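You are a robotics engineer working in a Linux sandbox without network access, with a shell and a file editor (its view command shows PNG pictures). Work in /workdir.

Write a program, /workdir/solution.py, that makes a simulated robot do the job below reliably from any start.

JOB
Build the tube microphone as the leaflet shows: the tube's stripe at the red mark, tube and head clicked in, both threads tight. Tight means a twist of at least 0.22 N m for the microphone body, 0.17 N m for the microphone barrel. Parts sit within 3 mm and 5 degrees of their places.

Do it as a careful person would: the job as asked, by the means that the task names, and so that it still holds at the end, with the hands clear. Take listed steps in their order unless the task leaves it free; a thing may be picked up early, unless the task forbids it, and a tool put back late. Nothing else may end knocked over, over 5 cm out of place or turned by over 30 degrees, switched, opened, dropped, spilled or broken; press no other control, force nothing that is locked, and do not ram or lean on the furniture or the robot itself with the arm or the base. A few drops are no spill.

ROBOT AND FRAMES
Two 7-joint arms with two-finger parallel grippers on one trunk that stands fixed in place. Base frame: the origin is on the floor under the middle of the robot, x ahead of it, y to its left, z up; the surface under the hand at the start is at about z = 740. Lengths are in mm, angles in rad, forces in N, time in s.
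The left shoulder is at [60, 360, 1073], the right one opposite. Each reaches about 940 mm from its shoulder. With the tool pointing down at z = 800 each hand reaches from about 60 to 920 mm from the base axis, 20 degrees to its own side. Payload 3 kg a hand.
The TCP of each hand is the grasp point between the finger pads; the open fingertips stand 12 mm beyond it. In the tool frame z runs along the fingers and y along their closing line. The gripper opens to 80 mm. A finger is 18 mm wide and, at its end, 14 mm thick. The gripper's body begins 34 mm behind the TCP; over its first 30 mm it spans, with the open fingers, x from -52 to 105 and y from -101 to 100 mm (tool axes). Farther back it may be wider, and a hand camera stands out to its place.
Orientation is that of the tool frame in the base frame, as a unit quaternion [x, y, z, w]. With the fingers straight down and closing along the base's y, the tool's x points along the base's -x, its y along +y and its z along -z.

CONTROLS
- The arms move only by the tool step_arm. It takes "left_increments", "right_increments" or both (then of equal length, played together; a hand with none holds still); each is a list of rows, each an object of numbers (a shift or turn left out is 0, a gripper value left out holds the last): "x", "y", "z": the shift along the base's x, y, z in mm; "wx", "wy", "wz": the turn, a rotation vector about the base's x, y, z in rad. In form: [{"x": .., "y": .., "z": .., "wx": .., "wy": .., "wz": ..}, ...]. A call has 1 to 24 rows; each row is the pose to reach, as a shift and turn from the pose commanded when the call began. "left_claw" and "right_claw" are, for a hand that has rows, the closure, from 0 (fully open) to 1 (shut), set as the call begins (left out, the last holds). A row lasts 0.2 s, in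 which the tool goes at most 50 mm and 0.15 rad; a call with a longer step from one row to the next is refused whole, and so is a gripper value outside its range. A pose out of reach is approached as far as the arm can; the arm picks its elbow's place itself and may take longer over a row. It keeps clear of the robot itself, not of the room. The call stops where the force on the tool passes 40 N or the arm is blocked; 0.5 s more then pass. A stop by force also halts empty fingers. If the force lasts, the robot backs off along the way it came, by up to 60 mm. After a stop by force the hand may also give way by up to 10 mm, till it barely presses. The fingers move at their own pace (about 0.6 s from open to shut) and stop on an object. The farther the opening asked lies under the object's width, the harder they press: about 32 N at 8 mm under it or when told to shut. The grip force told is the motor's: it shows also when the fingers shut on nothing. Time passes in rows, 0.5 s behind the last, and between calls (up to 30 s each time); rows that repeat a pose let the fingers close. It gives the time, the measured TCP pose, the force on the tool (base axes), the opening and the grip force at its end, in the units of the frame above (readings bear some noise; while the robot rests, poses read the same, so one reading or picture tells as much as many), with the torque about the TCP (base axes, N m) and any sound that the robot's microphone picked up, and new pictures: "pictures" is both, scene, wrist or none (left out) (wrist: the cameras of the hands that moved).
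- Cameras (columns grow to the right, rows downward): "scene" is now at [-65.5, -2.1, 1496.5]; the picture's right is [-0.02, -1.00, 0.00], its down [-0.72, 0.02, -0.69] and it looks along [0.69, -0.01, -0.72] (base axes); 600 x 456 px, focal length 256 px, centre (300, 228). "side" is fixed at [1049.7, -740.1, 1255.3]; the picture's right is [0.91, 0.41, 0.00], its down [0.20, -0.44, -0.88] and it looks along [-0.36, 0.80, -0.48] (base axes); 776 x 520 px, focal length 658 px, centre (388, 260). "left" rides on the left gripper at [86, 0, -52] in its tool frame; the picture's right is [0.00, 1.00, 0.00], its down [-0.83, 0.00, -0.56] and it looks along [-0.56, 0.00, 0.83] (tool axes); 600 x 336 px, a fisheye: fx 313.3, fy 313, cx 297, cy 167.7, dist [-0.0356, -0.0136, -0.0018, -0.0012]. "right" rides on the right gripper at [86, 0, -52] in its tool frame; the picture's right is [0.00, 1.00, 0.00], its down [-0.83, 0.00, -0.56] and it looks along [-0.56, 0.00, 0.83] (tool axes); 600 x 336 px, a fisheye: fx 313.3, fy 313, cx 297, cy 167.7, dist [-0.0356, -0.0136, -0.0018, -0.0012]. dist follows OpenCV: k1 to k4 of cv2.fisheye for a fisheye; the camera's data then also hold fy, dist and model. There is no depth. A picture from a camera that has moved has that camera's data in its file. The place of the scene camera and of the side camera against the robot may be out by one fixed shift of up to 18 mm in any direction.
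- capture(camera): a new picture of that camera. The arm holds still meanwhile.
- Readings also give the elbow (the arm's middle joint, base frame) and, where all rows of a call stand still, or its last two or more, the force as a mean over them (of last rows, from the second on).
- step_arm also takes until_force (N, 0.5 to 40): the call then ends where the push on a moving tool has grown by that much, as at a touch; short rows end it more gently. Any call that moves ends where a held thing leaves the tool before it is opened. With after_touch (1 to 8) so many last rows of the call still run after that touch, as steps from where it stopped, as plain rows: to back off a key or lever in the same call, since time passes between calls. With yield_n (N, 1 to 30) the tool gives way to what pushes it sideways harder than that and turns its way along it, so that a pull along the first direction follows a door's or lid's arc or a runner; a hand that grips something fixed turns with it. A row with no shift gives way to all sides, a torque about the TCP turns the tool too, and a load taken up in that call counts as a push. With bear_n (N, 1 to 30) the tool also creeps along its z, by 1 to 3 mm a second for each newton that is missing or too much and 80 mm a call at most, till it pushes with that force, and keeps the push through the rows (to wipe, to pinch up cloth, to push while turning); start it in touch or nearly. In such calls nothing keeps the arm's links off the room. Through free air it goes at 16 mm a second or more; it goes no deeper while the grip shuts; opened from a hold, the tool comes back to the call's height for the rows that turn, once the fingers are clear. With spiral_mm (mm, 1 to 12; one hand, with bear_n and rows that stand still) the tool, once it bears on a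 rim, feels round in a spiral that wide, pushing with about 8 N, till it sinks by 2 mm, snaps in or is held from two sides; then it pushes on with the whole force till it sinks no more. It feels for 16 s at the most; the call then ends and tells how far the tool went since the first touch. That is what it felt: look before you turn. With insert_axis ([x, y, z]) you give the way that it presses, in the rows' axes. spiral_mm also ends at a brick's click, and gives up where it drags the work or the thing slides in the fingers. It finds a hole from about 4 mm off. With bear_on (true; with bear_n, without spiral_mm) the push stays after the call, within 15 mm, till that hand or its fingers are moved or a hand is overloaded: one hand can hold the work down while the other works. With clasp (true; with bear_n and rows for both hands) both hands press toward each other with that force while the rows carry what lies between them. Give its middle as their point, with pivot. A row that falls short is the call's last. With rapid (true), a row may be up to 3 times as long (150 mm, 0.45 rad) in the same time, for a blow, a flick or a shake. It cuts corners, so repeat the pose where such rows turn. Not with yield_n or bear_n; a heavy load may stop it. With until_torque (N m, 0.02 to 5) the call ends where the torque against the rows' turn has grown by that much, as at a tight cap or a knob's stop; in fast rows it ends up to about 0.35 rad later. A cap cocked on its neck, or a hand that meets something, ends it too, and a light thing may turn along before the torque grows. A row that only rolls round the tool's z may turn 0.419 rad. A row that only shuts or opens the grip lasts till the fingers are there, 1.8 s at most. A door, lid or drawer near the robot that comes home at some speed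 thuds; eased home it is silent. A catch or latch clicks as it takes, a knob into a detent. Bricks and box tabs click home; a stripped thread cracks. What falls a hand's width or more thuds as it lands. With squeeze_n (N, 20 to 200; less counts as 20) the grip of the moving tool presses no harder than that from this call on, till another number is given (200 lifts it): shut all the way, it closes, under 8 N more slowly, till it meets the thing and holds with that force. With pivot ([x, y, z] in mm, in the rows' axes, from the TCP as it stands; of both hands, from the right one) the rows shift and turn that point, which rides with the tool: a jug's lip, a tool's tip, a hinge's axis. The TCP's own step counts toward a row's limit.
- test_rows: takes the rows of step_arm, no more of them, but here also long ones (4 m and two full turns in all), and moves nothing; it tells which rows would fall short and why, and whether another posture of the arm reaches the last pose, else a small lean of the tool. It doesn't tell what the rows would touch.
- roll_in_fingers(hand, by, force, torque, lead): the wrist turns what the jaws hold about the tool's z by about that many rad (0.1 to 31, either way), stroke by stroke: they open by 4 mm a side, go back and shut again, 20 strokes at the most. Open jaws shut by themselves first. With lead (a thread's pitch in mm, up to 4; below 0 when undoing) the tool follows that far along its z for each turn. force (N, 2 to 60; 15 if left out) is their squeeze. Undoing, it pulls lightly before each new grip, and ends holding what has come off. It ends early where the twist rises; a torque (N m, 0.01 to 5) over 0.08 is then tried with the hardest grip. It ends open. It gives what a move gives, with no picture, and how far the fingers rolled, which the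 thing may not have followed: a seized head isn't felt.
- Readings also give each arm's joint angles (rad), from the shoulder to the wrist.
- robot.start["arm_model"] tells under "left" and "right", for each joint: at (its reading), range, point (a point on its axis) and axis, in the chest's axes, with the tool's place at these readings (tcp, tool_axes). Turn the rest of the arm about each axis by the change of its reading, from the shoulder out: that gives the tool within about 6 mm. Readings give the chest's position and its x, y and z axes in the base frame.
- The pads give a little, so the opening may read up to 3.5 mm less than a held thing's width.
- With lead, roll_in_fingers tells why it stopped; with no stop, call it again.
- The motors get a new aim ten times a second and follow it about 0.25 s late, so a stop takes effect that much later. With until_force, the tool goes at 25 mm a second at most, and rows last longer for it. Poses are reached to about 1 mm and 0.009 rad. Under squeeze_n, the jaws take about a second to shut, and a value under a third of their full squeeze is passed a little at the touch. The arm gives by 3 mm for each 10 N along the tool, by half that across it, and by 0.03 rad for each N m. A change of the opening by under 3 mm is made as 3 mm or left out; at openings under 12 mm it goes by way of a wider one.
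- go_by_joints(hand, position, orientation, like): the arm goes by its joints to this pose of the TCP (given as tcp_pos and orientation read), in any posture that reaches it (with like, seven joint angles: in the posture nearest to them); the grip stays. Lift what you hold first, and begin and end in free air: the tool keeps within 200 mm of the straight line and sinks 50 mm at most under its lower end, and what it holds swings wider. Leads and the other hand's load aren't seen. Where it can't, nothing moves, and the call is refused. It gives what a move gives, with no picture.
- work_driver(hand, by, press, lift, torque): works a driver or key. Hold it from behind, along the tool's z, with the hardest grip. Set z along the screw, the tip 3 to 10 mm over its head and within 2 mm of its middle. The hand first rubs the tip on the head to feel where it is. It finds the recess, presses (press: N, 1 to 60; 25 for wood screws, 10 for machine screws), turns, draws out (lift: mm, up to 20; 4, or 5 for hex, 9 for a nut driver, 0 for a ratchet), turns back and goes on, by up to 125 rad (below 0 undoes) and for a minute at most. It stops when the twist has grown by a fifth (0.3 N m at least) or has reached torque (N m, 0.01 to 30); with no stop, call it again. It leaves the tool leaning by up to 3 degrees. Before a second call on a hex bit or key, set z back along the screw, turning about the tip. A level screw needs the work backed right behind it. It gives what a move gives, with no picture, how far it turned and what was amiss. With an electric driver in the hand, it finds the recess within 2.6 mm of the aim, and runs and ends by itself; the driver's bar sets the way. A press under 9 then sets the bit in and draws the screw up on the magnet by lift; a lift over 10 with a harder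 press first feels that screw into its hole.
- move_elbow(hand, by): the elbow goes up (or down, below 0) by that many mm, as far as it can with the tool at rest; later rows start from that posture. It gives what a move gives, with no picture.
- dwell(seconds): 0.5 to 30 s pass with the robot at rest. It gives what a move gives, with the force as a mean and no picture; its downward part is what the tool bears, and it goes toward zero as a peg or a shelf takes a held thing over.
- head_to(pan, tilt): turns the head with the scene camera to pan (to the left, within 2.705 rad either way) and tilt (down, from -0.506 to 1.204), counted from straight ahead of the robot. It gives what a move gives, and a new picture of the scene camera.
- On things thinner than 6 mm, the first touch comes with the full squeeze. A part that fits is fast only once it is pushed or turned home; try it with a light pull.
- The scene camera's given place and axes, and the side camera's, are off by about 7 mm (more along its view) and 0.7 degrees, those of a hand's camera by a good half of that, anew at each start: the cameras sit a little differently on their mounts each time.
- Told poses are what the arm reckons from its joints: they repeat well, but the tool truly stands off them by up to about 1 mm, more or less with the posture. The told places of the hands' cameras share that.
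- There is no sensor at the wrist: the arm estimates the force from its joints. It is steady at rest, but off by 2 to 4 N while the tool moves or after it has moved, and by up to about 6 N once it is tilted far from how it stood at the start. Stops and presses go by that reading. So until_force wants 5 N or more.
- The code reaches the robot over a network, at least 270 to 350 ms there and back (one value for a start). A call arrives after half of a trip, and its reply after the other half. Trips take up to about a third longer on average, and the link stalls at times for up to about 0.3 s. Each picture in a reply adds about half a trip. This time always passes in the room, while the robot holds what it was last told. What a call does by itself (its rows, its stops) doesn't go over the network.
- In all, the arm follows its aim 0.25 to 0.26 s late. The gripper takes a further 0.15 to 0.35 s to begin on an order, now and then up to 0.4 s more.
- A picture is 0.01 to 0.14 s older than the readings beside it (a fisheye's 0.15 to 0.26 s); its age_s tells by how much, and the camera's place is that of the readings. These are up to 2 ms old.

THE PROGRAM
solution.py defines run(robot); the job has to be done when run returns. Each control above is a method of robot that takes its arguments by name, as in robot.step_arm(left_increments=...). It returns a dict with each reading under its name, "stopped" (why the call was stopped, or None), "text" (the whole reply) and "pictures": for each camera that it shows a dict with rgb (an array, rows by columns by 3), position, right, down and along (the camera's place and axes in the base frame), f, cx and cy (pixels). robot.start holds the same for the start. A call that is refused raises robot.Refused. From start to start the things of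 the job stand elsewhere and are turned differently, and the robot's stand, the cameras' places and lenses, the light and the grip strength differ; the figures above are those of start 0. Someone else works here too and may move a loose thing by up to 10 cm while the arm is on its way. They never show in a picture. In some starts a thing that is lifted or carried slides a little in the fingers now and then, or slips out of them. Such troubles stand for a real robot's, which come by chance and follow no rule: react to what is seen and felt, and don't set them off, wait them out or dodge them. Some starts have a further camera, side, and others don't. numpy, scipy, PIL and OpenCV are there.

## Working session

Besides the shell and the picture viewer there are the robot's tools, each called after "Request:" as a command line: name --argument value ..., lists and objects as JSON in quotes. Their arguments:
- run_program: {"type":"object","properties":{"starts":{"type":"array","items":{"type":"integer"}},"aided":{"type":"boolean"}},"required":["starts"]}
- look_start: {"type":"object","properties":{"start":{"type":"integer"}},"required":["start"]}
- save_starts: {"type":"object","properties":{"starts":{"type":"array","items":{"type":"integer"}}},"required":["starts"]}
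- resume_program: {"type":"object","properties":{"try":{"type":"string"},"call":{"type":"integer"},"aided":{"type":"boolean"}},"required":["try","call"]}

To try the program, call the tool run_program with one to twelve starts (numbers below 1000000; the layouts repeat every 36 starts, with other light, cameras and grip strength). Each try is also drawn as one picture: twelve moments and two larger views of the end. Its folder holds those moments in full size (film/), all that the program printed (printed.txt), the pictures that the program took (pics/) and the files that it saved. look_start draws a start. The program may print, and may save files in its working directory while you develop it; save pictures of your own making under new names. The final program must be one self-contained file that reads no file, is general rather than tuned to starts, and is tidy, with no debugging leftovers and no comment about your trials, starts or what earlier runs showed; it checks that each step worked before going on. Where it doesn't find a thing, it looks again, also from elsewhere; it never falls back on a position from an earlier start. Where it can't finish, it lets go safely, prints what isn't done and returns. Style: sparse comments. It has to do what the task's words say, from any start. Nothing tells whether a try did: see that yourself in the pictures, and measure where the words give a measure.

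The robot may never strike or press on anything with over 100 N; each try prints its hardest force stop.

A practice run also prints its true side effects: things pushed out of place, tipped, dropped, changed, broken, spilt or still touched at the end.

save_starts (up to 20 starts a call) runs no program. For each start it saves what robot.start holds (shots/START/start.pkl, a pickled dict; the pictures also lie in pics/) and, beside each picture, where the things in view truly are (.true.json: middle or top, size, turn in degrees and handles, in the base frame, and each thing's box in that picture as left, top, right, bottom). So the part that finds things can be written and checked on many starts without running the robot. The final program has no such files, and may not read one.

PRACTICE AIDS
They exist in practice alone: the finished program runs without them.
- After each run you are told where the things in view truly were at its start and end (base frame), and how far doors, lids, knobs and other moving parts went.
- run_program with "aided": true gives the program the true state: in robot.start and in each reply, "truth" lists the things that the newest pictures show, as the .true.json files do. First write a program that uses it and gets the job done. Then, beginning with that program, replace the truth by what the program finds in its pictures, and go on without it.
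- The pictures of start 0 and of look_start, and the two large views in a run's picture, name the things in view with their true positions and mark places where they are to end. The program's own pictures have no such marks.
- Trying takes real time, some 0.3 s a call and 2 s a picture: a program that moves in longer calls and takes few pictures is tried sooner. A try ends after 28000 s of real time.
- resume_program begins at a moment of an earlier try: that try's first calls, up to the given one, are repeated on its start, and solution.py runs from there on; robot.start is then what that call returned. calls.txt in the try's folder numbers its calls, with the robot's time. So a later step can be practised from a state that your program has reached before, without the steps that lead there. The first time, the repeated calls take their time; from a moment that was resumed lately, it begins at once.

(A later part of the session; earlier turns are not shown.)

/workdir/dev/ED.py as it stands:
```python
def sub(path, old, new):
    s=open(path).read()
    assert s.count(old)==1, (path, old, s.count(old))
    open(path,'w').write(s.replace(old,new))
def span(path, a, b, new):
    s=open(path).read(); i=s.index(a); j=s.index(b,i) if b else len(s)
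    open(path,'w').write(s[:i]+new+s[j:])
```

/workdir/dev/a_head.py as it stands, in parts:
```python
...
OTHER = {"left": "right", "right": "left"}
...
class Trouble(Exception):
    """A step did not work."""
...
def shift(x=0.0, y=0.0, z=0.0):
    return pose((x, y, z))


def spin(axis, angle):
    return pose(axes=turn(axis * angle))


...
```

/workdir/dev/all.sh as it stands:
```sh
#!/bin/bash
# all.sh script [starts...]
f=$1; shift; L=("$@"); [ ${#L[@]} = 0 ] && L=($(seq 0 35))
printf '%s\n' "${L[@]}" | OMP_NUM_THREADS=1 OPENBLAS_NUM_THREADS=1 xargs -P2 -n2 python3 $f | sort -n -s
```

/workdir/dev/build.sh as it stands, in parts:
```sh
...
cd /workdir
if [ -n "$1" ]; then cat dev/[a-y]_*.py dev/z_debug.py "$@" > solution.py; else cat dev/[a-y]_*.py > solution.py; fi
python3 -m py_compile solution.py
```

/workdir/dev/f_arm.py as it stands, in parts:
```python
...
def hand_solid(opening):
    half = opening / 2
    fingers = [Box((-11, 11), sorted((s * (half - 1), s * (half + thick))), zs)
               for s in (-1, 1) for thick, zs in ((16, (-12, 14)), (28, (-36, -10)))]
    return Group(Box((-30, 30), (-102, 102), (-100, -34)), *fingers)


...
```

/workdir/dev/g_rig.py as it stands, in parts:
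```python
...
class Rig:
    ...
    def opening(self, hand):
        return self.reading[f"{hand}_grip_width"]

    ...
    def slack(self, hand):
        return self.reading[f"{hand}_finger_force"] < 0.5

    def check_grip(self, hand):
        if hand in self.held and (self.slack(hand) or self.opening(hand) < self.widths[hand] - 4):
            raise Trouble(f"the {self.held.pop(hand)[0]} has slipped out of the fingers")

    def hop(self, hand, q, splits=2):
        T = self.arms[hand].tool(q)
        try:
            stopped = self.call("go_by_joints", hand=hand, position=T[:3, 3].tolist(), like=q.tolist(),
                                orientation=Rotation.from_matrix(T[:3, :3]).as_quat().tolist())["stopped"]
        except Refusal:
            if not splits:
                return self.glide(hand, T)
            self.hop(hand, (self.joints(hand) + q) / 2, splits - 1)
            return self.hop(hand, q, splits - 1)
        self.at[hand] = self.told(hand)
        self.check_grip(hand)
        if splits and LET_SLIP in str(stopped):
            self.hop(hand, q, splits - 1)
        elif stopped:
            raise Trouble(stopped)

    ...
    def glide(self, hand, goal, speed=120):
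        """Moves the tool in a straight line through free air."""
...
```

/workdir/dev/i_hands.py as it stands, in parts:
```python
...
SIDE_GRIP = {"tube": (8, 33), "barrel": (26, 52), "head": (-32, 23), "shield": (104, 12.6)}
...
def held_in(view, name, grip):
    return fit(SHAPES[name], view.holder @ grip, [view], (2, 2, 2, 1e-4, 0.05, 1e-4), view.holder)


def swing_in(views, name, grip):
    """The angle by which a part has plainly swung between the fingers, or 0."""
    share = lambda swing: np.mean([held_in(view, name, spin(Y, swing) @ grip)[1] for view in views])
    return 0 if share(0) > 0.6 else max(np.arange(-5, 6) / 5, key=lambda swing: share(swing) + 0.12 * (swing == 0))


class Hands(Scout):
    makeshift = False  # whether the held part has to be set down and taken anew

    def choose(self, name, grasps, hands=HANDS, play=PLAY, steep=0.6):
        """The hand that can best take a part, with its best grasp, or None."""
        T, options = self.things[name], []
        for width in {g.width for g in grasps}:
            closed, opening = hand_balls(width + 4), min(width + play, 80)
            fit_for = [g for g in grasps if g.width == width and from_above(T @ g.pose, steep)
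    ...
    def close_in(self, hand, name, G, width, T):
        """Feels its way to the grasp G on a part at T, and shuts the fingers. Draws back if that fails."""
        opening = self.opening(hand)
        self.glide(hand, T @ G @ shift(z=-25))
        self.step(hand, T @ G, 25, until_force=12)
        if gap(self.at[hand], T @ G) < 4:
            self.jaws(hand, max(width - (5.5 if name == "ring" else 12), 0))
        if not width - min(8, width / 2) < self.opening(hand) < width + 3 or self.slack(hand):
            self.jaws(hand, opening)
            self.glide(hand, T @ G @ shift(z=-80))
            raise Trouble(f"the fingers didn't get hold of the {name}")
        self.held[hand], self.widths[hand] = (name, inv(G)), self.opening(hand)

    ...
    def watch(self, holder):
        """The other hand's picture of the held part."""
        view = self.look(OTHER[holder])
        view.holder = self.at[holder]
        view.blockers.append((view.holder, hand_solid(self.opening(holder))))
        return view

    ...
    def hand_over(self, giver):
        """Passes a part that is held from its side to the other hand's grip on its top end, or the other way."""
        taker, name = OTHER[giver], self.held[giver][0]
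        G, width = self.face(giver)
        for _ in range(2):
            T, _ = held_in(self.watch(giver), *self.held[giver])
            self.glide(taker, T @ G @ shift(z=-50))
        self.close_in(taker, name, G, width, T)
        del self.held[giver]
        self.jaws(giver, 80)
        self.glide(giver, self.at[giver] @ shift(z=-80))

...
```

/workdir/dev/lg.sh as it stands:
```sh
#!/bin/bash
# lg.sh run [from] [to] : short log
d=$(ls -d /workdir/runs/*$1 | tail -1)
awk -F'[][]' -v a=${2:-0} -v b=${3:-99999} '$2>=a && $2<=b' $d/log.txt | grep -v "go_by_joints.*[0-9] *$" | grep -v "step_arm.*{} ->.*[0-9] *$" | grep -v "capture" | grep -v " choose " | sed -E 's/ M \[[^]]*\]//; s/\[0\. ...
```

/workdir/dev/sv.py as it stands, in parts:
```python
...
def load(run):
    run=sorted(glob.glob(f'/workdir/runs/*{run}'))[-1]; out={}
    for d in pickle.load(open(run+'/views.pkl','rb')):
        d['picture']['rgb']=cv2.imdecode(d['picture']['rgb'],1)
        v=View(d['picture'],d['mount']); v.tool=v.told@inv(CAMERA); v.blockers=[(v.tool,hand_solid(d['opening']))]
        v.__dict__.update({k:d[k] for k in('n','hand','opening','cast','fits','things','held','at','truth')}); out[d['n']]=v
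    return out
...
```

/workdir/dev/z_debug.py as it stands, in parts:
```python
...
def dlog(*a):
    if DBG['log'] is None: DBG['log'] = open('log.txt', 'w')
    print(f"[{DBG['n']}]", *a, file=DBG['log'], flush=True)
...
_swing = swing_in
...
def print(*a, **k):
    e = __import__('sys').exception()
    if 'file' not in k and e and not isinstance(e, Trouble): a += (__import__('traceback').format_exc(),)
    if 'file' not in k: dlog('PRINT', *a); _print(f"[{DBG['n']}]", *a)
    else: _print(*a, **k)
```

View /tmp/a.png

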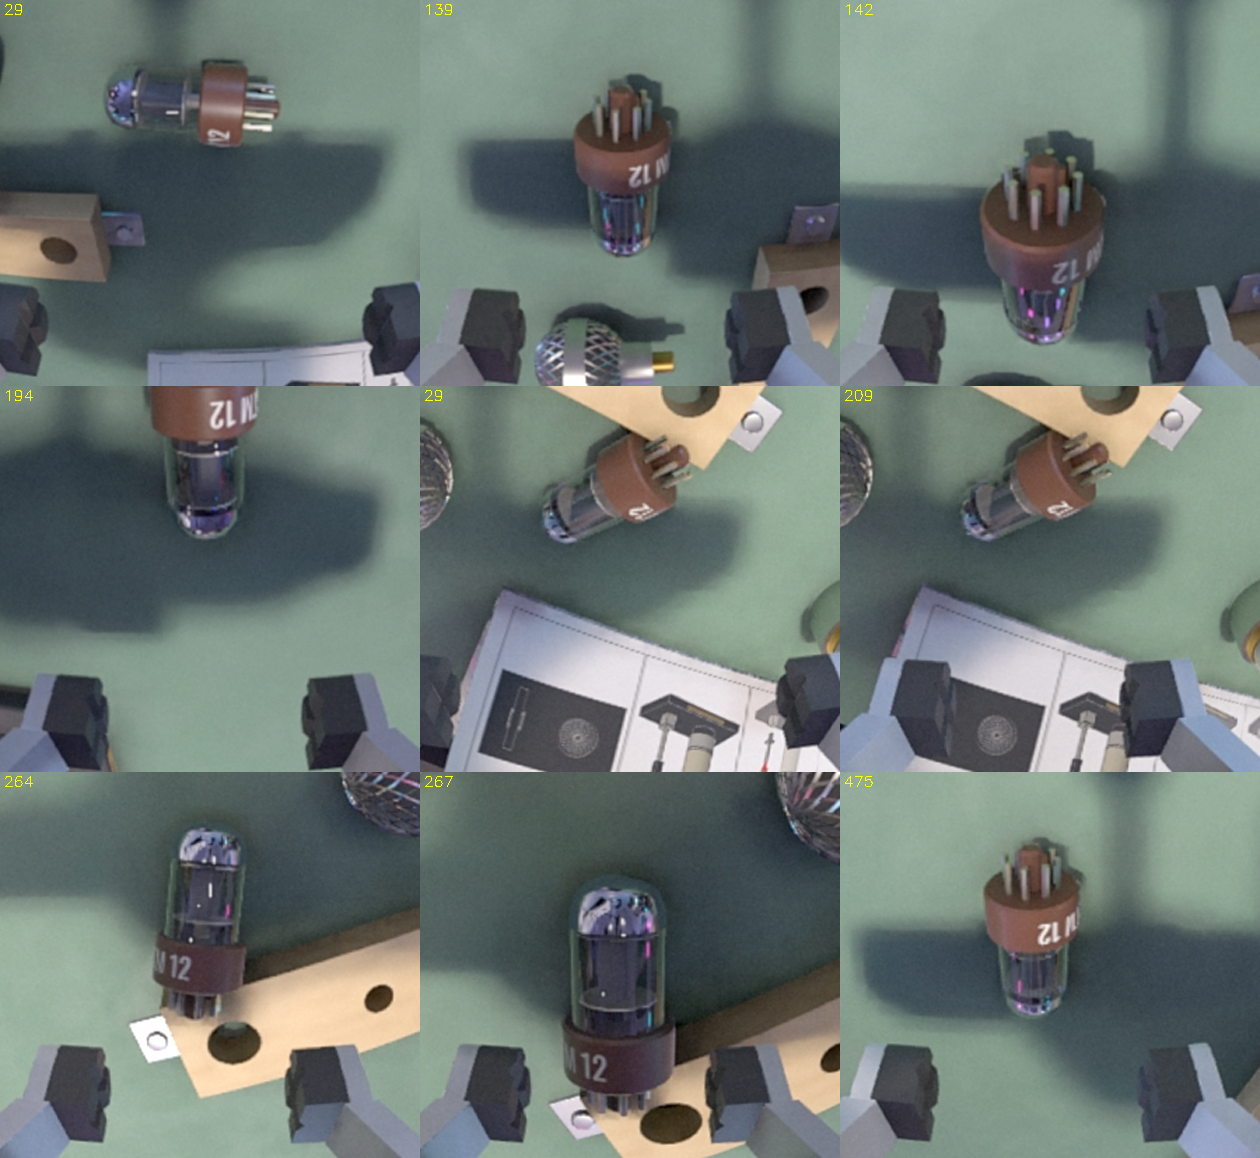

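```bash
cd /workdir/dev; awk -F'[][]' '$2>=146 && $2<=157' ../runs/041_start254/log.txt | grep -v choose | cut -c1-200 | sed -E 's/ +/ /g'; echo; W=230 ./lg.sh 040_start246 200 330 | grep -v "best\|   fit"; grep -m2 "TRUE tube" ../runs/040_start246/log.txt; python3 sv.py r041_start254 c3 s0.8 154 157 159 211 214 r040_start246 267
```

```text
[146] t404 step_arm left [ -0.1 -2.64 -24.86 0. 0. 0. ] {'until_force': 12} -> [677.6 119.8 757.5] F [0.1 1.4 0.9] M [-0.13 0.14 0.02] w 49.0 0.0 
[147] t406 step_arm left [0. 0. 0. 0. 0. 0.] {'left_claw': 0.74} -> [677.5 119.8 757.6] F [0.3 1.4 0.8] M [-0.11 0.06 -0.01] w 31.5 36.7 
[148] t407 step_arm left [ 0. 0. 25. 0. 0. 0.] {} -> [677.3 120.2 782.4] F [ 0.8 1.2 -1.6] M [-0.05 0. -0.08] w 31.5 36.9 
[149] t410 go_by_joints left {} -> [676.6 117.9 932.1] F [ 0.4 0.6 -0.9] M [-0.13 -0.03 -0.18] w 31.5 37.2 
[150] t413 go_by_joints left {} -> [634.3 64.1 810.4] F [ 0.9 1.1 -1.3] M [-0.08 0.14 -0.05] w 31.4 36.8 
[151] t416 go_by_joints left {} -> [689.8 21.2 988.8] F [ 0.5 -0.7 -2.2] M [0.08 0.12 0. ] w 31.5 37.1 
[152] t417 go_by_joints left {} -> [690.1 21. 839.1] F [ 1.3 0.9 -0.5] M [ 0. 0.3 -0.02] w 31.5 36.9 
[153] t419 step_arm right [0. 0. 0. 0. 0. 0.] {'right_claw': 0.46} -> [ 399.9 -520.1 1130.1] F [-0.8 1.5 -0.4] M [-0.13 -0.1 0.14] w 42.6 0.1 
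[154] t419 capture left {} -> [690.2 20.9 838.9] F [ 1.1 1. -0.6] M [0. 0.27 0. ] w 31.5 37.3 
[154] fit tube check_load 0.44 at [689.27 27.37 841.15] moved [-5.91 -0.05 -5.65] [-0. -0. -0.]
[154] check_load left tube at [5.65 0.05 2.09] z [-1. 0. -0.] TRUE tube [691.0, 5.0, 819.0] yaw -62.0 tilt 111 z [788.0, 850.0]
[155] t422 go_by_joints right {} -> [ 606.4 -339.8 966.6] F [-0.5 1.6 0.5] M [-0.04 -0.16 0.04] w 42.6 0.0 
[156] t424 go_by_joints right {} -> [689.9 -55.5 924.8] F [-1.5 0.9 -0.3] M [ 0.08 -0.3 -0.03] w 42.6 0.1 
[157] t424 capture right {} -> [689.9 -55.5 924.8] F [-1.5 0.9 -0.3] M [ 0.08 -0.3 -0.03] w 42.6 0.1 
[157] fit tube held_in 0.33 at [692.35 26.04 838.28] moved [1.09 3.08 2.97] [ 0. 0.58 -0. ]

[209] spot tube True [554.04 252.53 758.88] hd 153 tilt 96
[210] t482 step_arm left {'left_claw': 0.15} -> [542. 259.9 867.1] F [ 0.6 -0.6 -0.1] w 68.0 0.1 
[213] spot body True [531.32 93.08 740. ] hd 6 tilt 0
[216] spot body True [530.79 92.7 740. ] hd 9 tilt 0
[220] t495 step_arm left [ -0. -0. -25. 0. 0. 0.] {'until_force': 12} -> [532.1 91.3 759.8] F [-0.9 -0.7 -0.8] w 68.0 0.2 
[221] t497 step_arm left {'left_claw': 0.5} -> [531.8 91.3 759.6] F [-0.7 -0.7 -1.2] w 51.5 38.0 
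[225] fit body check_load 0.94 at [690.62 34.42 814.85] moved [ 0.8 0.05 -0.74] [-0. -0. 0.]
[225] check_load left body at [-0.72 -0.36 19.26] z [ 0. -0. -1.] TRUE body [691.0, 34.0, 838.0] yaw 31.0 tilt 0 z [814.0, 863.0]
[225] fit group <lambda> 0.68 at [682.55 2.73 739.88] moved [ 1.34 -0.11 -0.12] [ 0. -0. -0.17]
[225] sight_work [682.55 2.73 739.88] hd -105 tilt 0 TRUE foot [684.0, 4.0, 762.0] yaw -105.0 tilt 0 z [740.0, 785.0]
[227] fit body check_load 0.91 at [689.97 31.27 795.55] moved [ 0.07 0.01 -0.05] [-0. -0. 0.]
[227] check_load left body at [-0.78 -0.39 19.21] z [ 0. -0. -1.] TRUE body [691.0, 31.0, 819.0] yaw 31.0 tilt 0 z [795.0, 843.0]
[227] fit group <lambda> 0.69 at [682.27 2.91 739.81] moved [-0.1 -0.32 -0.19] [ 0. -0. 0.04]
[227] sight_work [682.27 2.91 739.81] hd -105 tilt 0 TRUE foot [684.0, 4.0, 762.0] yaw -105.0 tilt 0 z [740.0, 785.0]
[229] fit body check_load 0.91 at [690.18 32.48 789.13] moved [-0.01 -0. 0.03] [-0. -0. -0.]
[229] check_load left body at [-0.77 -0.39 19.24] z [ 0. -0. -1.] TRUE body [691.0, 32.0, 812.0] yaw 31.0 tilt 0 z [788.0, 837.0]
[229] fit group <lambda> 0.68 at [682.56 2.7 740.36] moved [0.13 0.34 0.36] [-0. 0. 0.]
[229] sight_work [682.56 2.7 740.36] hd -105 tilt 0 TRUE foot [684.0, 4.0, 762.0] yaw -105.0 tilt 0 z [740.0, 785.0]
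[231] t511 step_arm left [ 0. 0. -18. 0. 0. 0.] {'until_force': 7} -> [691.6 31.6 801.8] F [ 1.3 0.2 -0.9] w 51.5 37.7 stopped in row 4 (left hand): felt; 
[231] height left body 9.5
[232] t529 step_arm left {'bear_n': 10, 'spiral_mm': 3, 'insert_axis': [0, 0, -1]} -> [688.3 33.7 798.6] F [1.3 0. 9.8] w 51.5 38.4 the left tool went since the first touch: [-3.0, 2.0, -0.1] 
[232] height left body 6.3
[233] t593 roll_in_fingers left {'by': 15.71, 'force': 15, 'torque': 0.35, 'lead': 1.5} -> [688.8 35. 795.7] F [ 1.1 0.3 -2. ] w 65.1 0.3 fingers rolled: 15.708 strokes: 7
[234] t645 roll_in_fingers left {'by': 15.71, 'force': 15, 'torque': 0.35, 'lead': 1.5} -> [688.5 33.5 795.4] F [ 0.2 -1.4 0.3] w 65.6 0.0 fingers rolled: 9.704 strokes: 6 stopped: the twist at the wrist rose to the torque asked f
[241] t655 step_arm left {'squeeze_n': 25, 'left_claw': 1.0} -> [688.2 33.3 795.6] F [ 0.4 -0.8 1.3] w 51.7 22.9 
[254] t672 step_arm left {'left_claw': 0.16} -> [688.4 34.4 795.4] F [-0.6 -1.8 0.9] w 67.5 0.0 
[254] tighten left True [0.02, 0.04, 0.02, 0.0, 0.03, 0.24, 0.3, 0.32, 0.18, 0.27, 0.28, 0.26, 0.3, 0.26, 0.51, 0.49, 0.48]
[256] fit group <lambda> 0.86 at [680.41 4.73 739.68] moved [-1.4 -2.62 -0.32] [0. 0. 1.65]
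[256] sight_work [680.41 4.73 739.68] hd -104 tilt 0 TRUE foot [681.0, 5.0, 762.0] yaw -103.0 tilt 0 z [740.0, 785.0]
[256] fit body <genexpr> 0.74 at [687.73 34.76 772.85] moved [0.24 0.67 0.17] [-0.22 -0.09 -0. ]
[256] fit body <genexpr> 0.74 at [687.79 34.88 773.06] moved [ 0.3 0.78 -3.62] [-0.18 -0.1 -0. ]
[256] fit body <genexpr> 0.23 at [687.61 34.02 780.48] moved [ 0.12 -0.07 -0.2 ] [ 0.02 0.05 -0. ]
[256] stands_at body 0.2 TRUE body [688.0, 35.0, 797.0] yaw 20.0 tilt 0 z [773.0, 821.0]
[256] DONE body True TRUE body [688.0, 35.0, 797.0] yaw 20.0 tilt 0 z [773.0, 821.0]
[256] CHECKPOINT tube
[257] t680 step_arm left {'left_claw': 0.46} -> [688.4 33.8 855.5] F [ 0. 1.4 -0.7] w 42.7 0.0 
[260] spot tube True [556.69 254.14 758.89] hd 162 tilt 96
[264] spot tube True [555.88 253.13 758.87] hd 156 tilt 96
[267] spot tube True [556.72 252.53 758.87] hd 155 tilt 97
[271] t707 step_arm left [ -5.38 2.81 -24.25 0. 0. 0. ] {'until_force': 12} -> [533.3 263.2 758.5] F [ 0.4 -1.1 -0.4] w 42.7 0.0 
[272] t709 step_arm left {'left_claw': 0.81} -> [533.3 263.1 758.6] F [ 0.4 -1.1 -0.4] w 31.7 38.0 
[273] t711 step_arm left {'left_claw': 0.47} -> [533.3 263.1 758.6] F [ 0.4 -1.1 -0.4] w 42.7 0.0 
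[274] PRINT Trouble with the tube: the fingers didn't get hold of the tube.
[305] spot tube True [555.1 253.57 759.09] hd 158 tilt 97
[310] spot tube True [555.8 251.91 759.22] hd 156 tilt 97
[313] spot tube True [556.19 251.63 759.32] hd 155 tilt 97
[317] t803 step_arm left [ -5.42 2.75 -24.25 0. 0. 0. ] {'until_force': 12} -> [532.6 262.8 758.3] F [-0.9 0.1 -0.2] w 42.7 0.0 
[318] t805 step_arm left {'left_claw': 0.81} -> [532.7 262.9 758.5] F [-0.7 0.1 0. ] w 31.5 37.6 
[319] t807 step_arm left {'left_claw': 0.47} -> [532.7 262.9 758.5] F [-0.7 0.1 -0.1] w 42.5 0.0 
[320] PRINT Trouble with the tube: the fingers didn't get hold of the tube.
[464]    check_load left tube at [-2.9   0.   27.25] z [0.97 0.   0.25] TRUE tube [537.0, 260.0, 782.0] yaw -153.0 tilt 101 z [756.0, 809.0]
[491]    check_load left tube at [ 2.39 -0.06  8.65] z [-1.  0.  0.] TRUE tube [631.0, -189.0, 849.0] yaw 75.0 tilt 46 z [809.0, 889.0]
```

View /tmp/a.png

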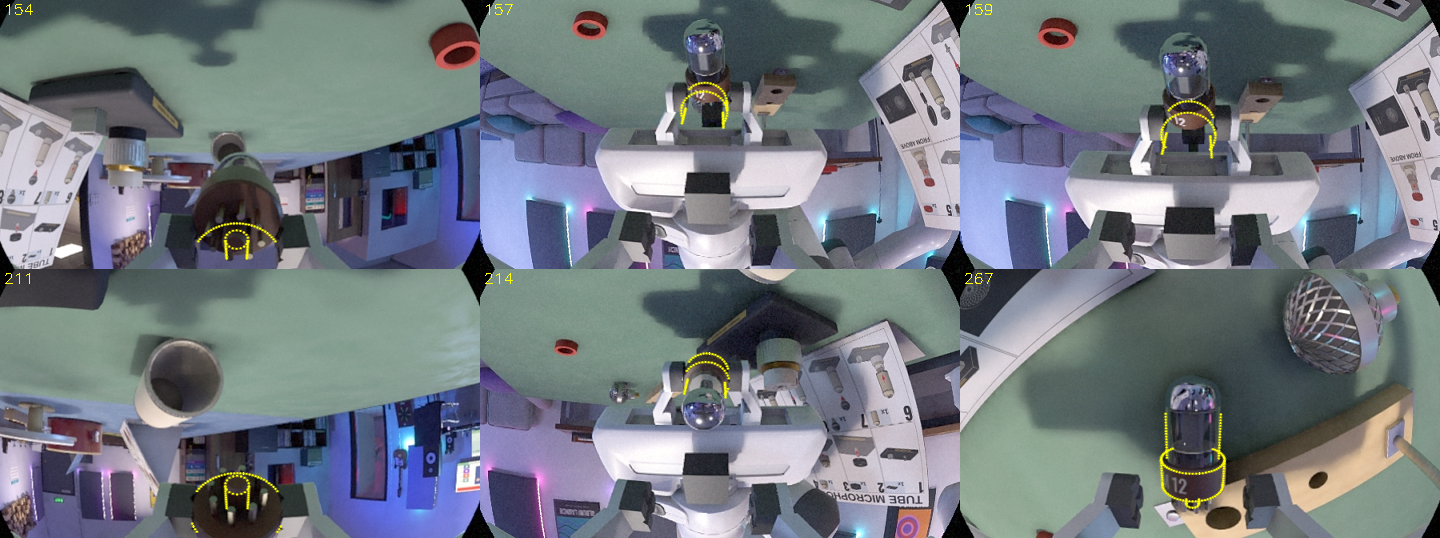

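```bash
cd /workdir/dev; for n in tube barrel head shield; do echo -n "$n: "; grep -h "fit $n held_in" ../runs/04[012]_*/log.txt | awk '{print $5}' | sort -n | awk '{a[NR]=$1} END{print NR, a[1],a[2],a[3],a[4],a[5],a[int(NR*.05)+1],a[int(NR*.25)+1],a[int(NR/2)]}'; done; W=230 ./lg.sh 041_start259 298 400 | grep -v "best"; python3 sv.py r041_start259 c3 s0.8 $(grep "capture" ../runs/041_start259/log.txt | awk -F'[][]' '$2>=335 && $2<=362 {print $2}')
```

```text
tube: 464 0.33 0.33 0.37 0.45 0.45 0.62 0.70 0.76
barrel: 80 0.53 0.56 0.57 0.57 0.57 0.57 0.63 0.66
head: 88 0.30 0.34 0.35 0.60 0.61 0.61 0.68 0.75
shield: 2 0.64 0.78    0.64 0.64 0.64
[298] fit group <lambda> 0.82 at [650.48 -40.69 739.68] moved [-0.35 -0.37 -0.32] [0. 0. 0.11]
[298] sight_work [650.48 -40.69 739.68] hd -5 tilt 0 TRUE foot [651.0, -40.0, 762.0] yaw -6.0 tilt 0 z [740.0, 785.0]
[298] fit barrel <genexpr> 0.69 at [620.84 -36.92 799.5 ] moved [0.45 0.47 0.76] [-0.01 -0.26 0. ]
[298] fit barrel <genexpr> 0.68 at [620.87 -36.79 800.43] moved [ 0.48 0.6 -2.31] [-0.24 -0.22 -0. ]
[298] fit barrel <genexpr> 0.58 at [620.99 -36.31 805.01] moved [ 0.6 1.08 -1.73] [-0. -0.34 -0. ]
[298] stands_at barrel 0.8 TRUE barrel [621.0, -37.0, 851.0] yaw -98.0 tilt 0 z [799.0, 903.0]
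[298] DONE barrel True TRUE barrel [621.0, -37.0, 851.0] yaw -98.0 tilt 0 z [799.0, 903.0]
[298] CHECKPOINT head
[300] spot head True [644.45 363.16 763.53] hd 23 tilt 127
[303] spot head True [644.89 363.63 763.15] hd 23 tilt 126
[307] t774 step_arm left [-11.67 0.08 -22.11 0. 0. 0. ] {'until_force': 12} -> [645. 364.4 763.3] F [-1. -0.6 0. ] w 66.8 0.0 
[308] t776 step_arm left {'left_claw': 0.53} -> [645.1 363.9 763.4] F [-1.3 -0.4 0. ] w 49.2 26.8 
[310] fit head check_load 0.84 at [644.92 363.39 787.74] moved [-0.28 0.06 0.11] [ 0. 0. -0.]
[310] check_load left head at [-0.06 0.03 -0.3 ] z [-0.93 0.32 0.18] TRUE head [637.0, 360.0, 794.0] yaw -1.0 tilt 126 z [748.0, 839.0]
[314] t789 step_arm left [ 0.48 0.61 -68.52 0. -0. -0. ] {'until_force': 6} -> [680.2 150.1 766.1] F [-0.9 0.5 1. ] w 48.5 27.2 stopped in row 20 (left hand): felt; 
[315] t790 step_arm left {'left_claw': 0.18} -> [680.2 150.1 766.1] F [-0.9 0.7 1.4] w 65.5 0.1 
[316] put_down left 
[317] t794 step_arm left {'left_claw': 0.51} -> [669.2 154.7 824.6] F [-1.2 -0.6 0.9] w 38.5 0.1 
[319] spot head True [651.62 181.96 764.92] hd 42 tilt 67
[322] t808 step_arm right {'right_claw': 0.51} -> [ 399.7 -520.1 1130.3] F [1. 0.7 0.7] w 39.0 0.2 
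[325] spot head True [651.78 181.18 764.54] hd 41 tilt 66
[327] spot head True [652.22 181.57 764.17] hd 41 tilt 65
[330] spot head True [652.27 181.53 764.88] hd 41 tilt 65
[334] t828 step_arm right [ 5.17 4.52 -24.04 0. 0. 0. ] {'until_force': 12} -> [629.9 161.2 757. ] F [ 0.5 -0.2 1.8] w 39.0 0.0 
[335] t830 step_arm right {'right_claw': 0.86} -> [630. 161. 757.] F [ 0.8 -0.4 1.6] w 22.0 27.1 
[340] t841 step_arm left {'left_claw': 0.18} -> [ 400. 520. 1130.1] F [-0.8 0.3 -0.1] w 65.5 0.2 
[341] fit head check_load 0.67 at [629.4 199.45 859.89] moved [-1.43 -0.04 0.24] [ 0. 0. -0.]
[341] check_load right head at [ -5.39 0.04 -32.63] z [-0.99 0. -0.15] TRUE head [634.0, 192.0, 851.0] yaw -152.0 tilt 46 z [808.0, 895.0]
[343] t846 go_by_joints left {} -> [ 439.3 302.4 1381.6] F [-0.9 -1.4 -0.8] w 65.5 0.0 stopped (right hand): the held thing left the tool; 
[348] fit head held_in 0.30 at [625.69 197.24 859.54] moved [0.35 4.32 0.17] [-0. 0.31 -0. ]
[350] fit head held_in 0.35 at [630.99 195.76 867.33] moved [-1.19 0.35 -8.37] [ 0. -6.28 -0. ]
[353] t861 step_arm left [ 7.47 -13.72 -19.52 0. 0. 0. ] {'until_force': 12} -> [631.8 195.5 868.8] F [-0.7 0.9 1.9] w 65.5 0.1 
[354] t863 step_arm left {'left_claw': 0.53} -> [631.1 196. 868.8] F [-0.4 0.9 1.9] w 37.5 0.1 
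[355] t865 step_arm left {'left_claw': 0.18} -> [631.1 195.9 868.7] F [-0.5 0.9 1.9] w 65.5 0.1 
[356] PRINT Trouble with the head: the fingers didn't get hold of the head.
[363] PRINT Trouble with the head: the head has slipped out of the fingers.
[394] t957 step_arm left {'left_claw': 0.51} -> [ 400.6 520.2 1130. ] F [-1.1 -0.2 -0.1] w 38.5 0.2 
[399] spot head True [612.98 196.21 762.9 ] hd 90 tilt 128
```

View /tmp/a.png

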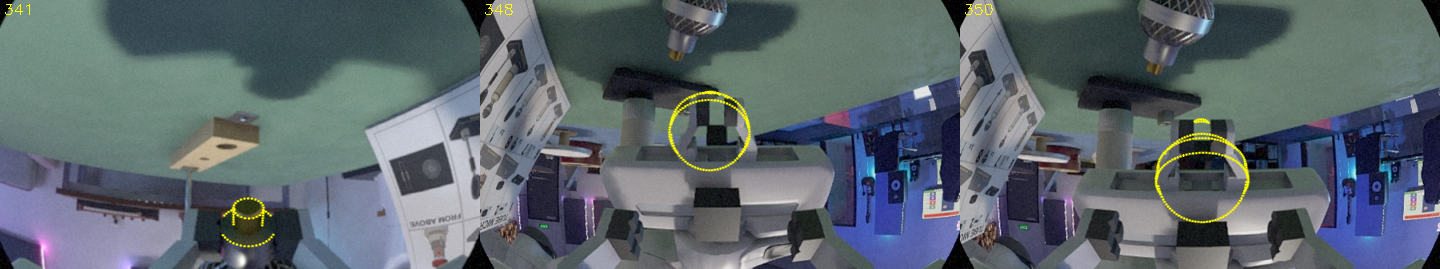

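```bash
cd /workdir/dev; cat Tswing.py | head -30; cat > Tsw2.py <<'E'
exec(open('/workdir/dev/sv.py').read().split("if __name__")[0])
for run in sys.argv[1:]:
    V=load(run); out=[]
    for n,v in V.items():
        f=[f for f in v.fits if f[4]=='held_in']
        if not f or not v.held: continue
        holder=OTHER[v.hand]
        if holder not in v.held: continue
        name,grip=v.held[holder]
        if grip[2,2]<-0.7: continue
        v.holder=v.at[holder]; v.blockers.append((v.holder,hand_solid(SIDE_GRIP[name][1])))
        sh=np.array([held_in(v,name,spin(Y,s)@grip)[1] for s in np.arange(-7,8)/5])
        k=(sh+0.12*(np.arange(15)==7)).argmax()
        if sh[7]<0.6: out.append(f"{n} {name} s0 {sh[7]:.2f} other {np.delete(sh,[6,7,8]).max():.2f}"+(f" SWING {(k-7)/5} {sh}" if k!=7 else ''))
    print(run,*out,sep='\n   ',flush=True)
E
time ./all.sh Tsw2.py $(cd ../runs; ls -d 040_* 041_*) > /tmp/o.txt; grep -v "^04" /tmp/o.txt | cut -c1-170
```

```text
exec(open('sv.py').read().split("if __name__")[0])
SW=np.linspace(-1.2,1.2,13)
def scan(name,tool,grip,views):
    out=[]
    for s in SW:
        fr=(3,.2,3,1e-4,1e-4,1e-4) if s==0 else (4,.3,4,1e-4,.08,1e-4)
        T,share=fit(SHAPES[name],tool@spin(Y,s)@grip,views,fr,tool)
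        out.append((sum(len(visible_outline(v,SHAPES[name],T)[0]) for v in views),share,rotvec((inv(tool)@T@inv(grip))[:3,:3])[1]))
    return np.array(out)
res=[]
for run in sys.argv[2:]:
    V=load(run); own=None; done=set()
    for n,v in V.items():
        if not v.held: own=None; continue
        holder=next(iter(v.held)); name,grip=v.held[holder]
        if name in('ring','washer','foot'): continue
        if run.endswith('196') and n>242 or run.endswith('195') and n>218: continue
        kind='end' if grip[2,2]<-0.7 else 'side'; key=(name,holder,kind,v.hand)
        if v.hand==holder: own=v
        if key in done: continue
        done.add(key)
        if v.hand==holder: res.append((run,n,name,kind,'own',scan(name,v.tool,grip,[v])))
        else:
            v.blockers.append((v.at[holder],hand_solid(SIDE_GRIP[name][1] if kind=='side' else END_GRIP[name][1])))
            res.append((run,n,name,kind,'watch',scan(name,v.at[holder],grip,[v])))
pickle.dump(res,open(f'/tmp/swing{sys.argv[1]}.pkl','wb'))
   119 tube s0 0.59 other 0.91 SWING 0.4 [0.42 0.33 0.51 0.45 0.46 0.49 0.51 0.59 0.48 0.91 0.42 0.52 0.59 0.45 0.34]
   157 tube s0 0.32 other 0.50 SWING 0.4 [0.36 0.38 0.47 0.3  0.39 0.31 0.25 0.32 0.41 0.5  0.46 0.4  0.42 0.48 0.43]
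   159 tube s0 0.59 other 0.47
   160 tube s0 0.59 other 0.93 SWING 0.4 [0.32 0.31 0.25 0.33 0.4  0.52 0.56 0.59 0.24 0.93 0.   0.4  0.56 0.46 0.4 ]
   172 tube s0 0.34 other 0.55 SWING 1.2 [0.35 0.46 0.55 0.28 0.3  0.29 0.3  0.34 0.46 0.53 0.36 0.44 0.52 0.55 0.41]
   174 tube s0 0.27 other 0.56 SWING 0.6 [0.43 0.43 0.34 0.52 0.4  0.35 0.32 0.27 0.52 0.26 0.56 0.24 0.32 0.46 0.52]
   214 barrel s0 0.58 other 0.27
   216 barrel s0 0.60 other 0.32
   237 barrel s0 0.60 other 0.23
   257 barrel s0 0.57 other 0.30
   264 barrel s0 0.50 other 0.18
   266 barrel s0 0.58 other 0.19
   267 barrel s0 0.60 other 0.26
   287 head s0 0.34 other 0.55 SWING 0.2 [0.43 0.38 0.42 0.38 0.31 0.28 0.48 0.34 0.64 0.55 0.26 0.34 0.36 0.35 0.42]
   339 head s0 0.60 other 0.47
   348 head s0 0.30 other 0.46 SWING -0.8 [0.23 0.31 0.45 0.46 0.32 0.35 0.27 0.3  0.23 0.24 0.19 0.27 0.25 0.25 0.3 ]
   350 head s0 0.38 other 0.36
   495 tube s0 0.48 other 0.95 SWING 0.4 [0.46 0.36 0.38 0.46 0.46 0.53 0.52 0.48 0.48 0.95 0.48 0.48 0.51 0.36 0.41]
real	1m44.118s
user	3m5.131s
sys	0m7.725s
```

```bash
cd /workdir/dev; grep -B30 "SWING 0.4 .* 0.9\|SWING 0.2" /tmp/o.txt | grep "^04\|SWING" | cut -c1-60 | grep -B1 SWING | head -20; python3 - <<'E'
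from ED import *
span('i_hands.py','def swing_in(','class Hands','''def swing_in(views, name, grip, doubt=0.0):
    """The angle by which a part has plainly swung between the fingers, or 0."""
    share = lambda swing: np.mean([held_in(view, name, spin(Y, swing) @ grip)[1] for view in views])
    kept = share(0)
    if kept > 0.6:
        return 0
    return max([(0, max(kept + 0.12, doubt)), *((swing, share(swing)) for swing in np.arange(-5, 6) / 5)], key=second)[0]


''')
sub('i_hands.py','''            T, _ = held_in(self.watch(giver), *self.held[giver])
            self.glide(taker, T @ G @ shift(z=-50))
''','''            view, grip = self.watch(giver), self.held[giver][1]
            swing = swing_in([view], name, grip, 0.6)
            if swing:
                self.held[giver] = name, spin(Y, swing) @ grip
                raise Trouble(f"the {name} has swung in the fingers")
            T, _ = held_in(view, name, grip)
            self.glide(taker, T @ G @ shift(z=-50))
''')
sub('i_hands.py','self.opening(hand) < width + 3 or','self.opening(hand) < width + 5.5 or')
sub('g_rig.py','''    def check_grip(self, hand):
        if hand in self.held and (self.slack(hand) or self.opening(hand) < self.widths[hand] - 4):
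            raise Trouble(f"the {self.held.pop(hand)[0]} has slipped out of the fingers")
''','''    def check_grip(self):
        for hand in self.held:
            if self.slack(hand) or self.opening(hand) < self.widths[hand] - 4:
                raise Trouble(f"the {self.held.pop(hand)[0]} has slipped out of the fingers")
''')
s=open('g_rig.py').read().replace('self.check_grip(hand)','self.check_grip()'); open('g_rig.py','w').write(s)
sub('z_debug.py','''def swing_in(views, name, grip):
    r = _swing(views, name, grip); dlog('   swing_in', name, r); return r''','''def swing_in(views, name, *a):
    r = _swing(views, name, *a); r and dlog('   swing_in', name, r); return r''')
E
grep -n "check_grip" *.py | grep -v old; W=200 ./lg.sh 041_start266 205 250 | head -30; for s in 254 259 270; do grep -h "ring" ../runs/041_start$s/log.txt | grep "stands_at\|fit ring <gen" | cut -c1-150; done
```

```text
041_start275
   119 tube s0 0.59 other 0.91 SWING 0.4 [0.42 0.33 0.51 0.4
   157 tube s0 0.32 other 0.50 SWING 0.4 [0.36 0.38 0.47 0.3
   160 tube s0 0.59 other 0.93 SWING 0.4 [0.32 0.31 0.25 0.3
   172 tube s0 0.34 other 0.55 SWING 1.2 [0.35 0.46 0.55 0.2
   174 tube s0 0.27 other 0.56 SWING 0.6 [0.43 0.43 0.34 0.5
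   287 head s0 0.34 other 0.55 SWING 0.2 [0.43 0.38 0.42 0.3
   348 head s0 0.30 other 0.46 SWING -0.8 [0.23 0.31 0.45 0.
   495 tube s0 0.48 other 0.95 SWING 0.4 [0.46 0.36 0.38 0.4
g_rig.py:149:    def check_grip(self):
g_rig.py:165:        self.check_grip()
g_rig.py:201:            self.check_grip()
[205] t511 step_arm left [ 0. 0. -17. 0. 0. 0.] {'until_force': 7} -> [772. 154.7 880.5] F [0.9 1.7 2.3] w 37.4 18.2 
[205] height left ring 29.5
[205] height left ring 29.5
[206] t512 step_arm left {'left_claw': 0.37} -> [772. 154.7 880.5] F [0.9 1.7 2.3] w 50.4 0.0 
[208] fit group <lambda> 0.73 at [753.61 131.02 739.87] moved [-0.58 0.15 -0.13] [0. 0. 0.]
[208] sight_work [753.61 131.02 739.87] hd -128 tilt 0 TRUE foot [753.0, 131.0, 762.0] yaw -128.0 tilt 0 z [740.0, 785.0]
[208] fit ring <genexpr> 0.62 at [772.76 155.42 838.25] moved [0.23 0.22 0.19] [0.02 0.03 0. ]
[208] fit ring <genexpr> 0.74 at [773.97 155.89 841.07] moved [ 1.44 0.68 -0.99] [-0.09 0.11 0. ]
[208] fit ring <genexpr> 0.72 at [774.7 156.48 843.33] moved [ 2.17 1.28 -2.74] [-0.1 0.26 0. ]
[208] stands_at ring 3.0 TRUE ring [772.0, 154.0, 844.0] yaw 65.0 tilt 0 z [838.0, 850.0]
[208] DONE ring True TRUE ring [772.0, 154.0, 844.0] yaw 65.0 tilt 0 z [838.0, 850.0]
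[208] CHECKPOINT barrel
[211] t522 step_arm right {'right_claw': 0.15} -> [ 400. -520.3 1130. ] F [ 0.4 -1.9 1.1] w 67.9 0.0 
[215] best barrel q 0.08 [ 840.24 -215.31 765.74] hd 130 tilt 90
[215] best barrel q 0.16 [951.7 -90.18 740. ] hd -0 tilt 0
[215] spot barrel False [ 822.9 -114.99 766.04] hd -77 tilt 90
[215] PRINT Trouble with the barrel: the barrel isn't where it was.
[248] best barrel q 0.55 [ 841.03 -186.96 766.41] hd -116 tilt 90
[282]    fit ring <genexpr> 0.41 at [ 567.74 -138.94  836.94] moved [-0.31 -0.39  0.41] [ 0.   -0.03 -0.  ]
[282]    fit ring <genexpr> 0.68 at [ 567.69 -139.    841.09] moved [-0.35 -0.45  0.56] [0.07 0.06 0.  ]
[282]    fit ring <genexpr> 0.67 at [ 567.86 -139.09  843.74] moved [-0.19 -0.54 -0.79] [0.08 0.07 0.  ]
[282]    stands_at ring 4.6 TRUE ring [569.0, -139.0, 844.0] yaw -66.0 tilt 0 z [838.0, 850.0]
[284]    fit ring <genexpr> 0.81 at [ 567.36 -139.27  837.  ] moved [-0.35 -0.23  0.33] [ 0.14 -0.06  0.  ]
[284]    fit ring <genexpr> 0.72 at [ 567.33 -138.51  838.52] moved [-0.37  0.53 -2.15] [ 0.15 -0.08  0.  ]
[284]    fit ring <genexpr> 0.50 at [ 567.25 -137.06  841.74] moved [-0.46  1.98 -2.92] [-0.13 -0.06  0.  ]
[284]    stands_at ring 0.3 TRUE ring [569.0, -139.0, 844.0] yaw -66.0 tilt 0 z [838.0, 850.0]
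[292]    fit ring <genexpr> 0.81 at [ 567.43 -138.85  837.68] moved [-0.38  0.05  1.02] [ 0.08 -0.03  0.  ]
[292]    fit ring <genexpr> 0.83 at [ 567.57 -138.44  838.45] moved [-0.24  0.46 -2.21] [ 0.05 -0.08  0.  ]
[292]    fit ring <genexpr> 0.63 at [ 567.96 -137.22  840.92] moved [ 0.15  1.68 -3.74] [-0.19  0.08  0.  ]
[292]    stands_at ring 1.8 TRUE ring [569.0, -139.0, 844.0] yaw -66.0 tilt 0 z [838.0, 850.0]
[190]    fit ring <genexpr> 0.31 at [623.55 -37.85 839.6 ] moved [ 2.26 -1.04  2.53] [0.05 0.18 0.  ]
[190]    fit ring <genexpr> 0.41 at [622.71 -37.75 842.62] moved [ 1.42 -0.93  1.56] [0.07 0.12 0.  ]
[190]    fit ring <genexpr> 0.40 at [621.67 -37.43 845.53] moved [ 0.38 -0.61  0.46] [ 0.02 -0.02 -0.  ]
[190]    stands_at ring inf TRUE ring [622.0, -37.0, 868.0] yaw 79.0 tilt 9 z [858.0, 878.0]
[192]    fit ring <genexpr> 0.37 at [623.   -37.02 838.55] moved [ 1.45 -0.34  1.51] [-0.04  0.14 -0.  ]
[192]    fit ring <genexpr> 0.29 at [622.78 -36.97 841.99] moved [ 1.23 -0.29  0.95] [-0.01  0.09  0.  ]
[192]    fit ring <genexpr> 0.38 at [623.09 -36.33 847.48] moved [1.54 0.35 2.44] [-0.08  0.2   0.  ]
[192]    stands_at ring inf TRUE ring [622.0, -37.0, 868.0] yaw 79.0 tilt 9 z [858.0, 878.0]
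[231]    fit ring <genexpr> 0.75 at [621.16 -37.55 837.29] moved [-0.54 -0.86  0.23] [ 0.02 -0.01 -0.  ]
[231]    fit ring <genexpr> 0.76 at [620.54 -37.68 839.25] moved [-1.17 -0.99 -1.81] [-0.01 -0.11 -0.  ]
[231]    fit ring <genexpr> 0.62 at [619.76 -37.83 841.65] moved [-1.95 -1.14 -3.41] [ 0.04 -0.23  0.  ]
[231]    stands_at ring 2.2 TRUE ring [622.0, -37.0, 844.0] yaw 99.0 tilt 0 z [838.0, 850.0]
[203]    fit ring <genexpr> 0.28 at [683.46   4.59 836.9 ] moved [ 0.09 -1.4  -0.66] [0.07 0.02 0.  ]
[203]    fit ring <genexpr> 0.25 at [681.42   5.96 843.28] moved [-1.95 -0.03  1.71] [-0.02 -0.16  0.  ]
[203]    fit ring <genexpr> 0.46 at [682.06   5.65 846.67] moved [-1.31 -0.34  1.11] [-0.01 -0.14 -0.  ]
[203]    stands_at ring inf TRUE ring [683.0, 5.0, 869.0] yaw -94.0 tilt 12 z [859.0, 879.0]
[208]    fit ring <genexpr> 0.45 at [682.44   6.39 839.09] moved [0.97 1.2  1.59] [-0.09  0.04  0.  ]
[208]    fit ring <genexpr> 0.34 at [681.82   6.22 842.68] moved [0.36 1.03 1.18] [-0.06  0.07 -0.  ]
[208]    fit ring <genexpr> 0.37 at [682.64   6.57 848.13] moved [1.17 1.38 2.63] [-0.1   0.13 -0.  ]
[208]    stands_at ring inf TRUE ring [683.0, 5.0, 869.0] yaw -94.0 tilt 12 z [859.0, 879.0]
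[246]    fit ring <genexpr> 0.64 at [680.91   4.43 837.86] moved [-0.68 -0.93  0.33] [ 0.01 -0.03  0.  ]
[246]    fit ring <genexpr> 0.63 at [680.49   4.57 839.99] moved [-1.1  -0.79 -1.54] [ 0.04 -0.01  0.  ]
[246]    fit ring <genexpr> 0.58 at [679.48   4.54 843.45] moved [-2.12 -0.82 -2.08] [ 0.02 -0.19 -0.  ]
[246]    stands_at ring 0.3 TRUE ring [682.0, 5.0, 844.0] yaw -3.0 tilt 0 z [838.0, 850.0]
```

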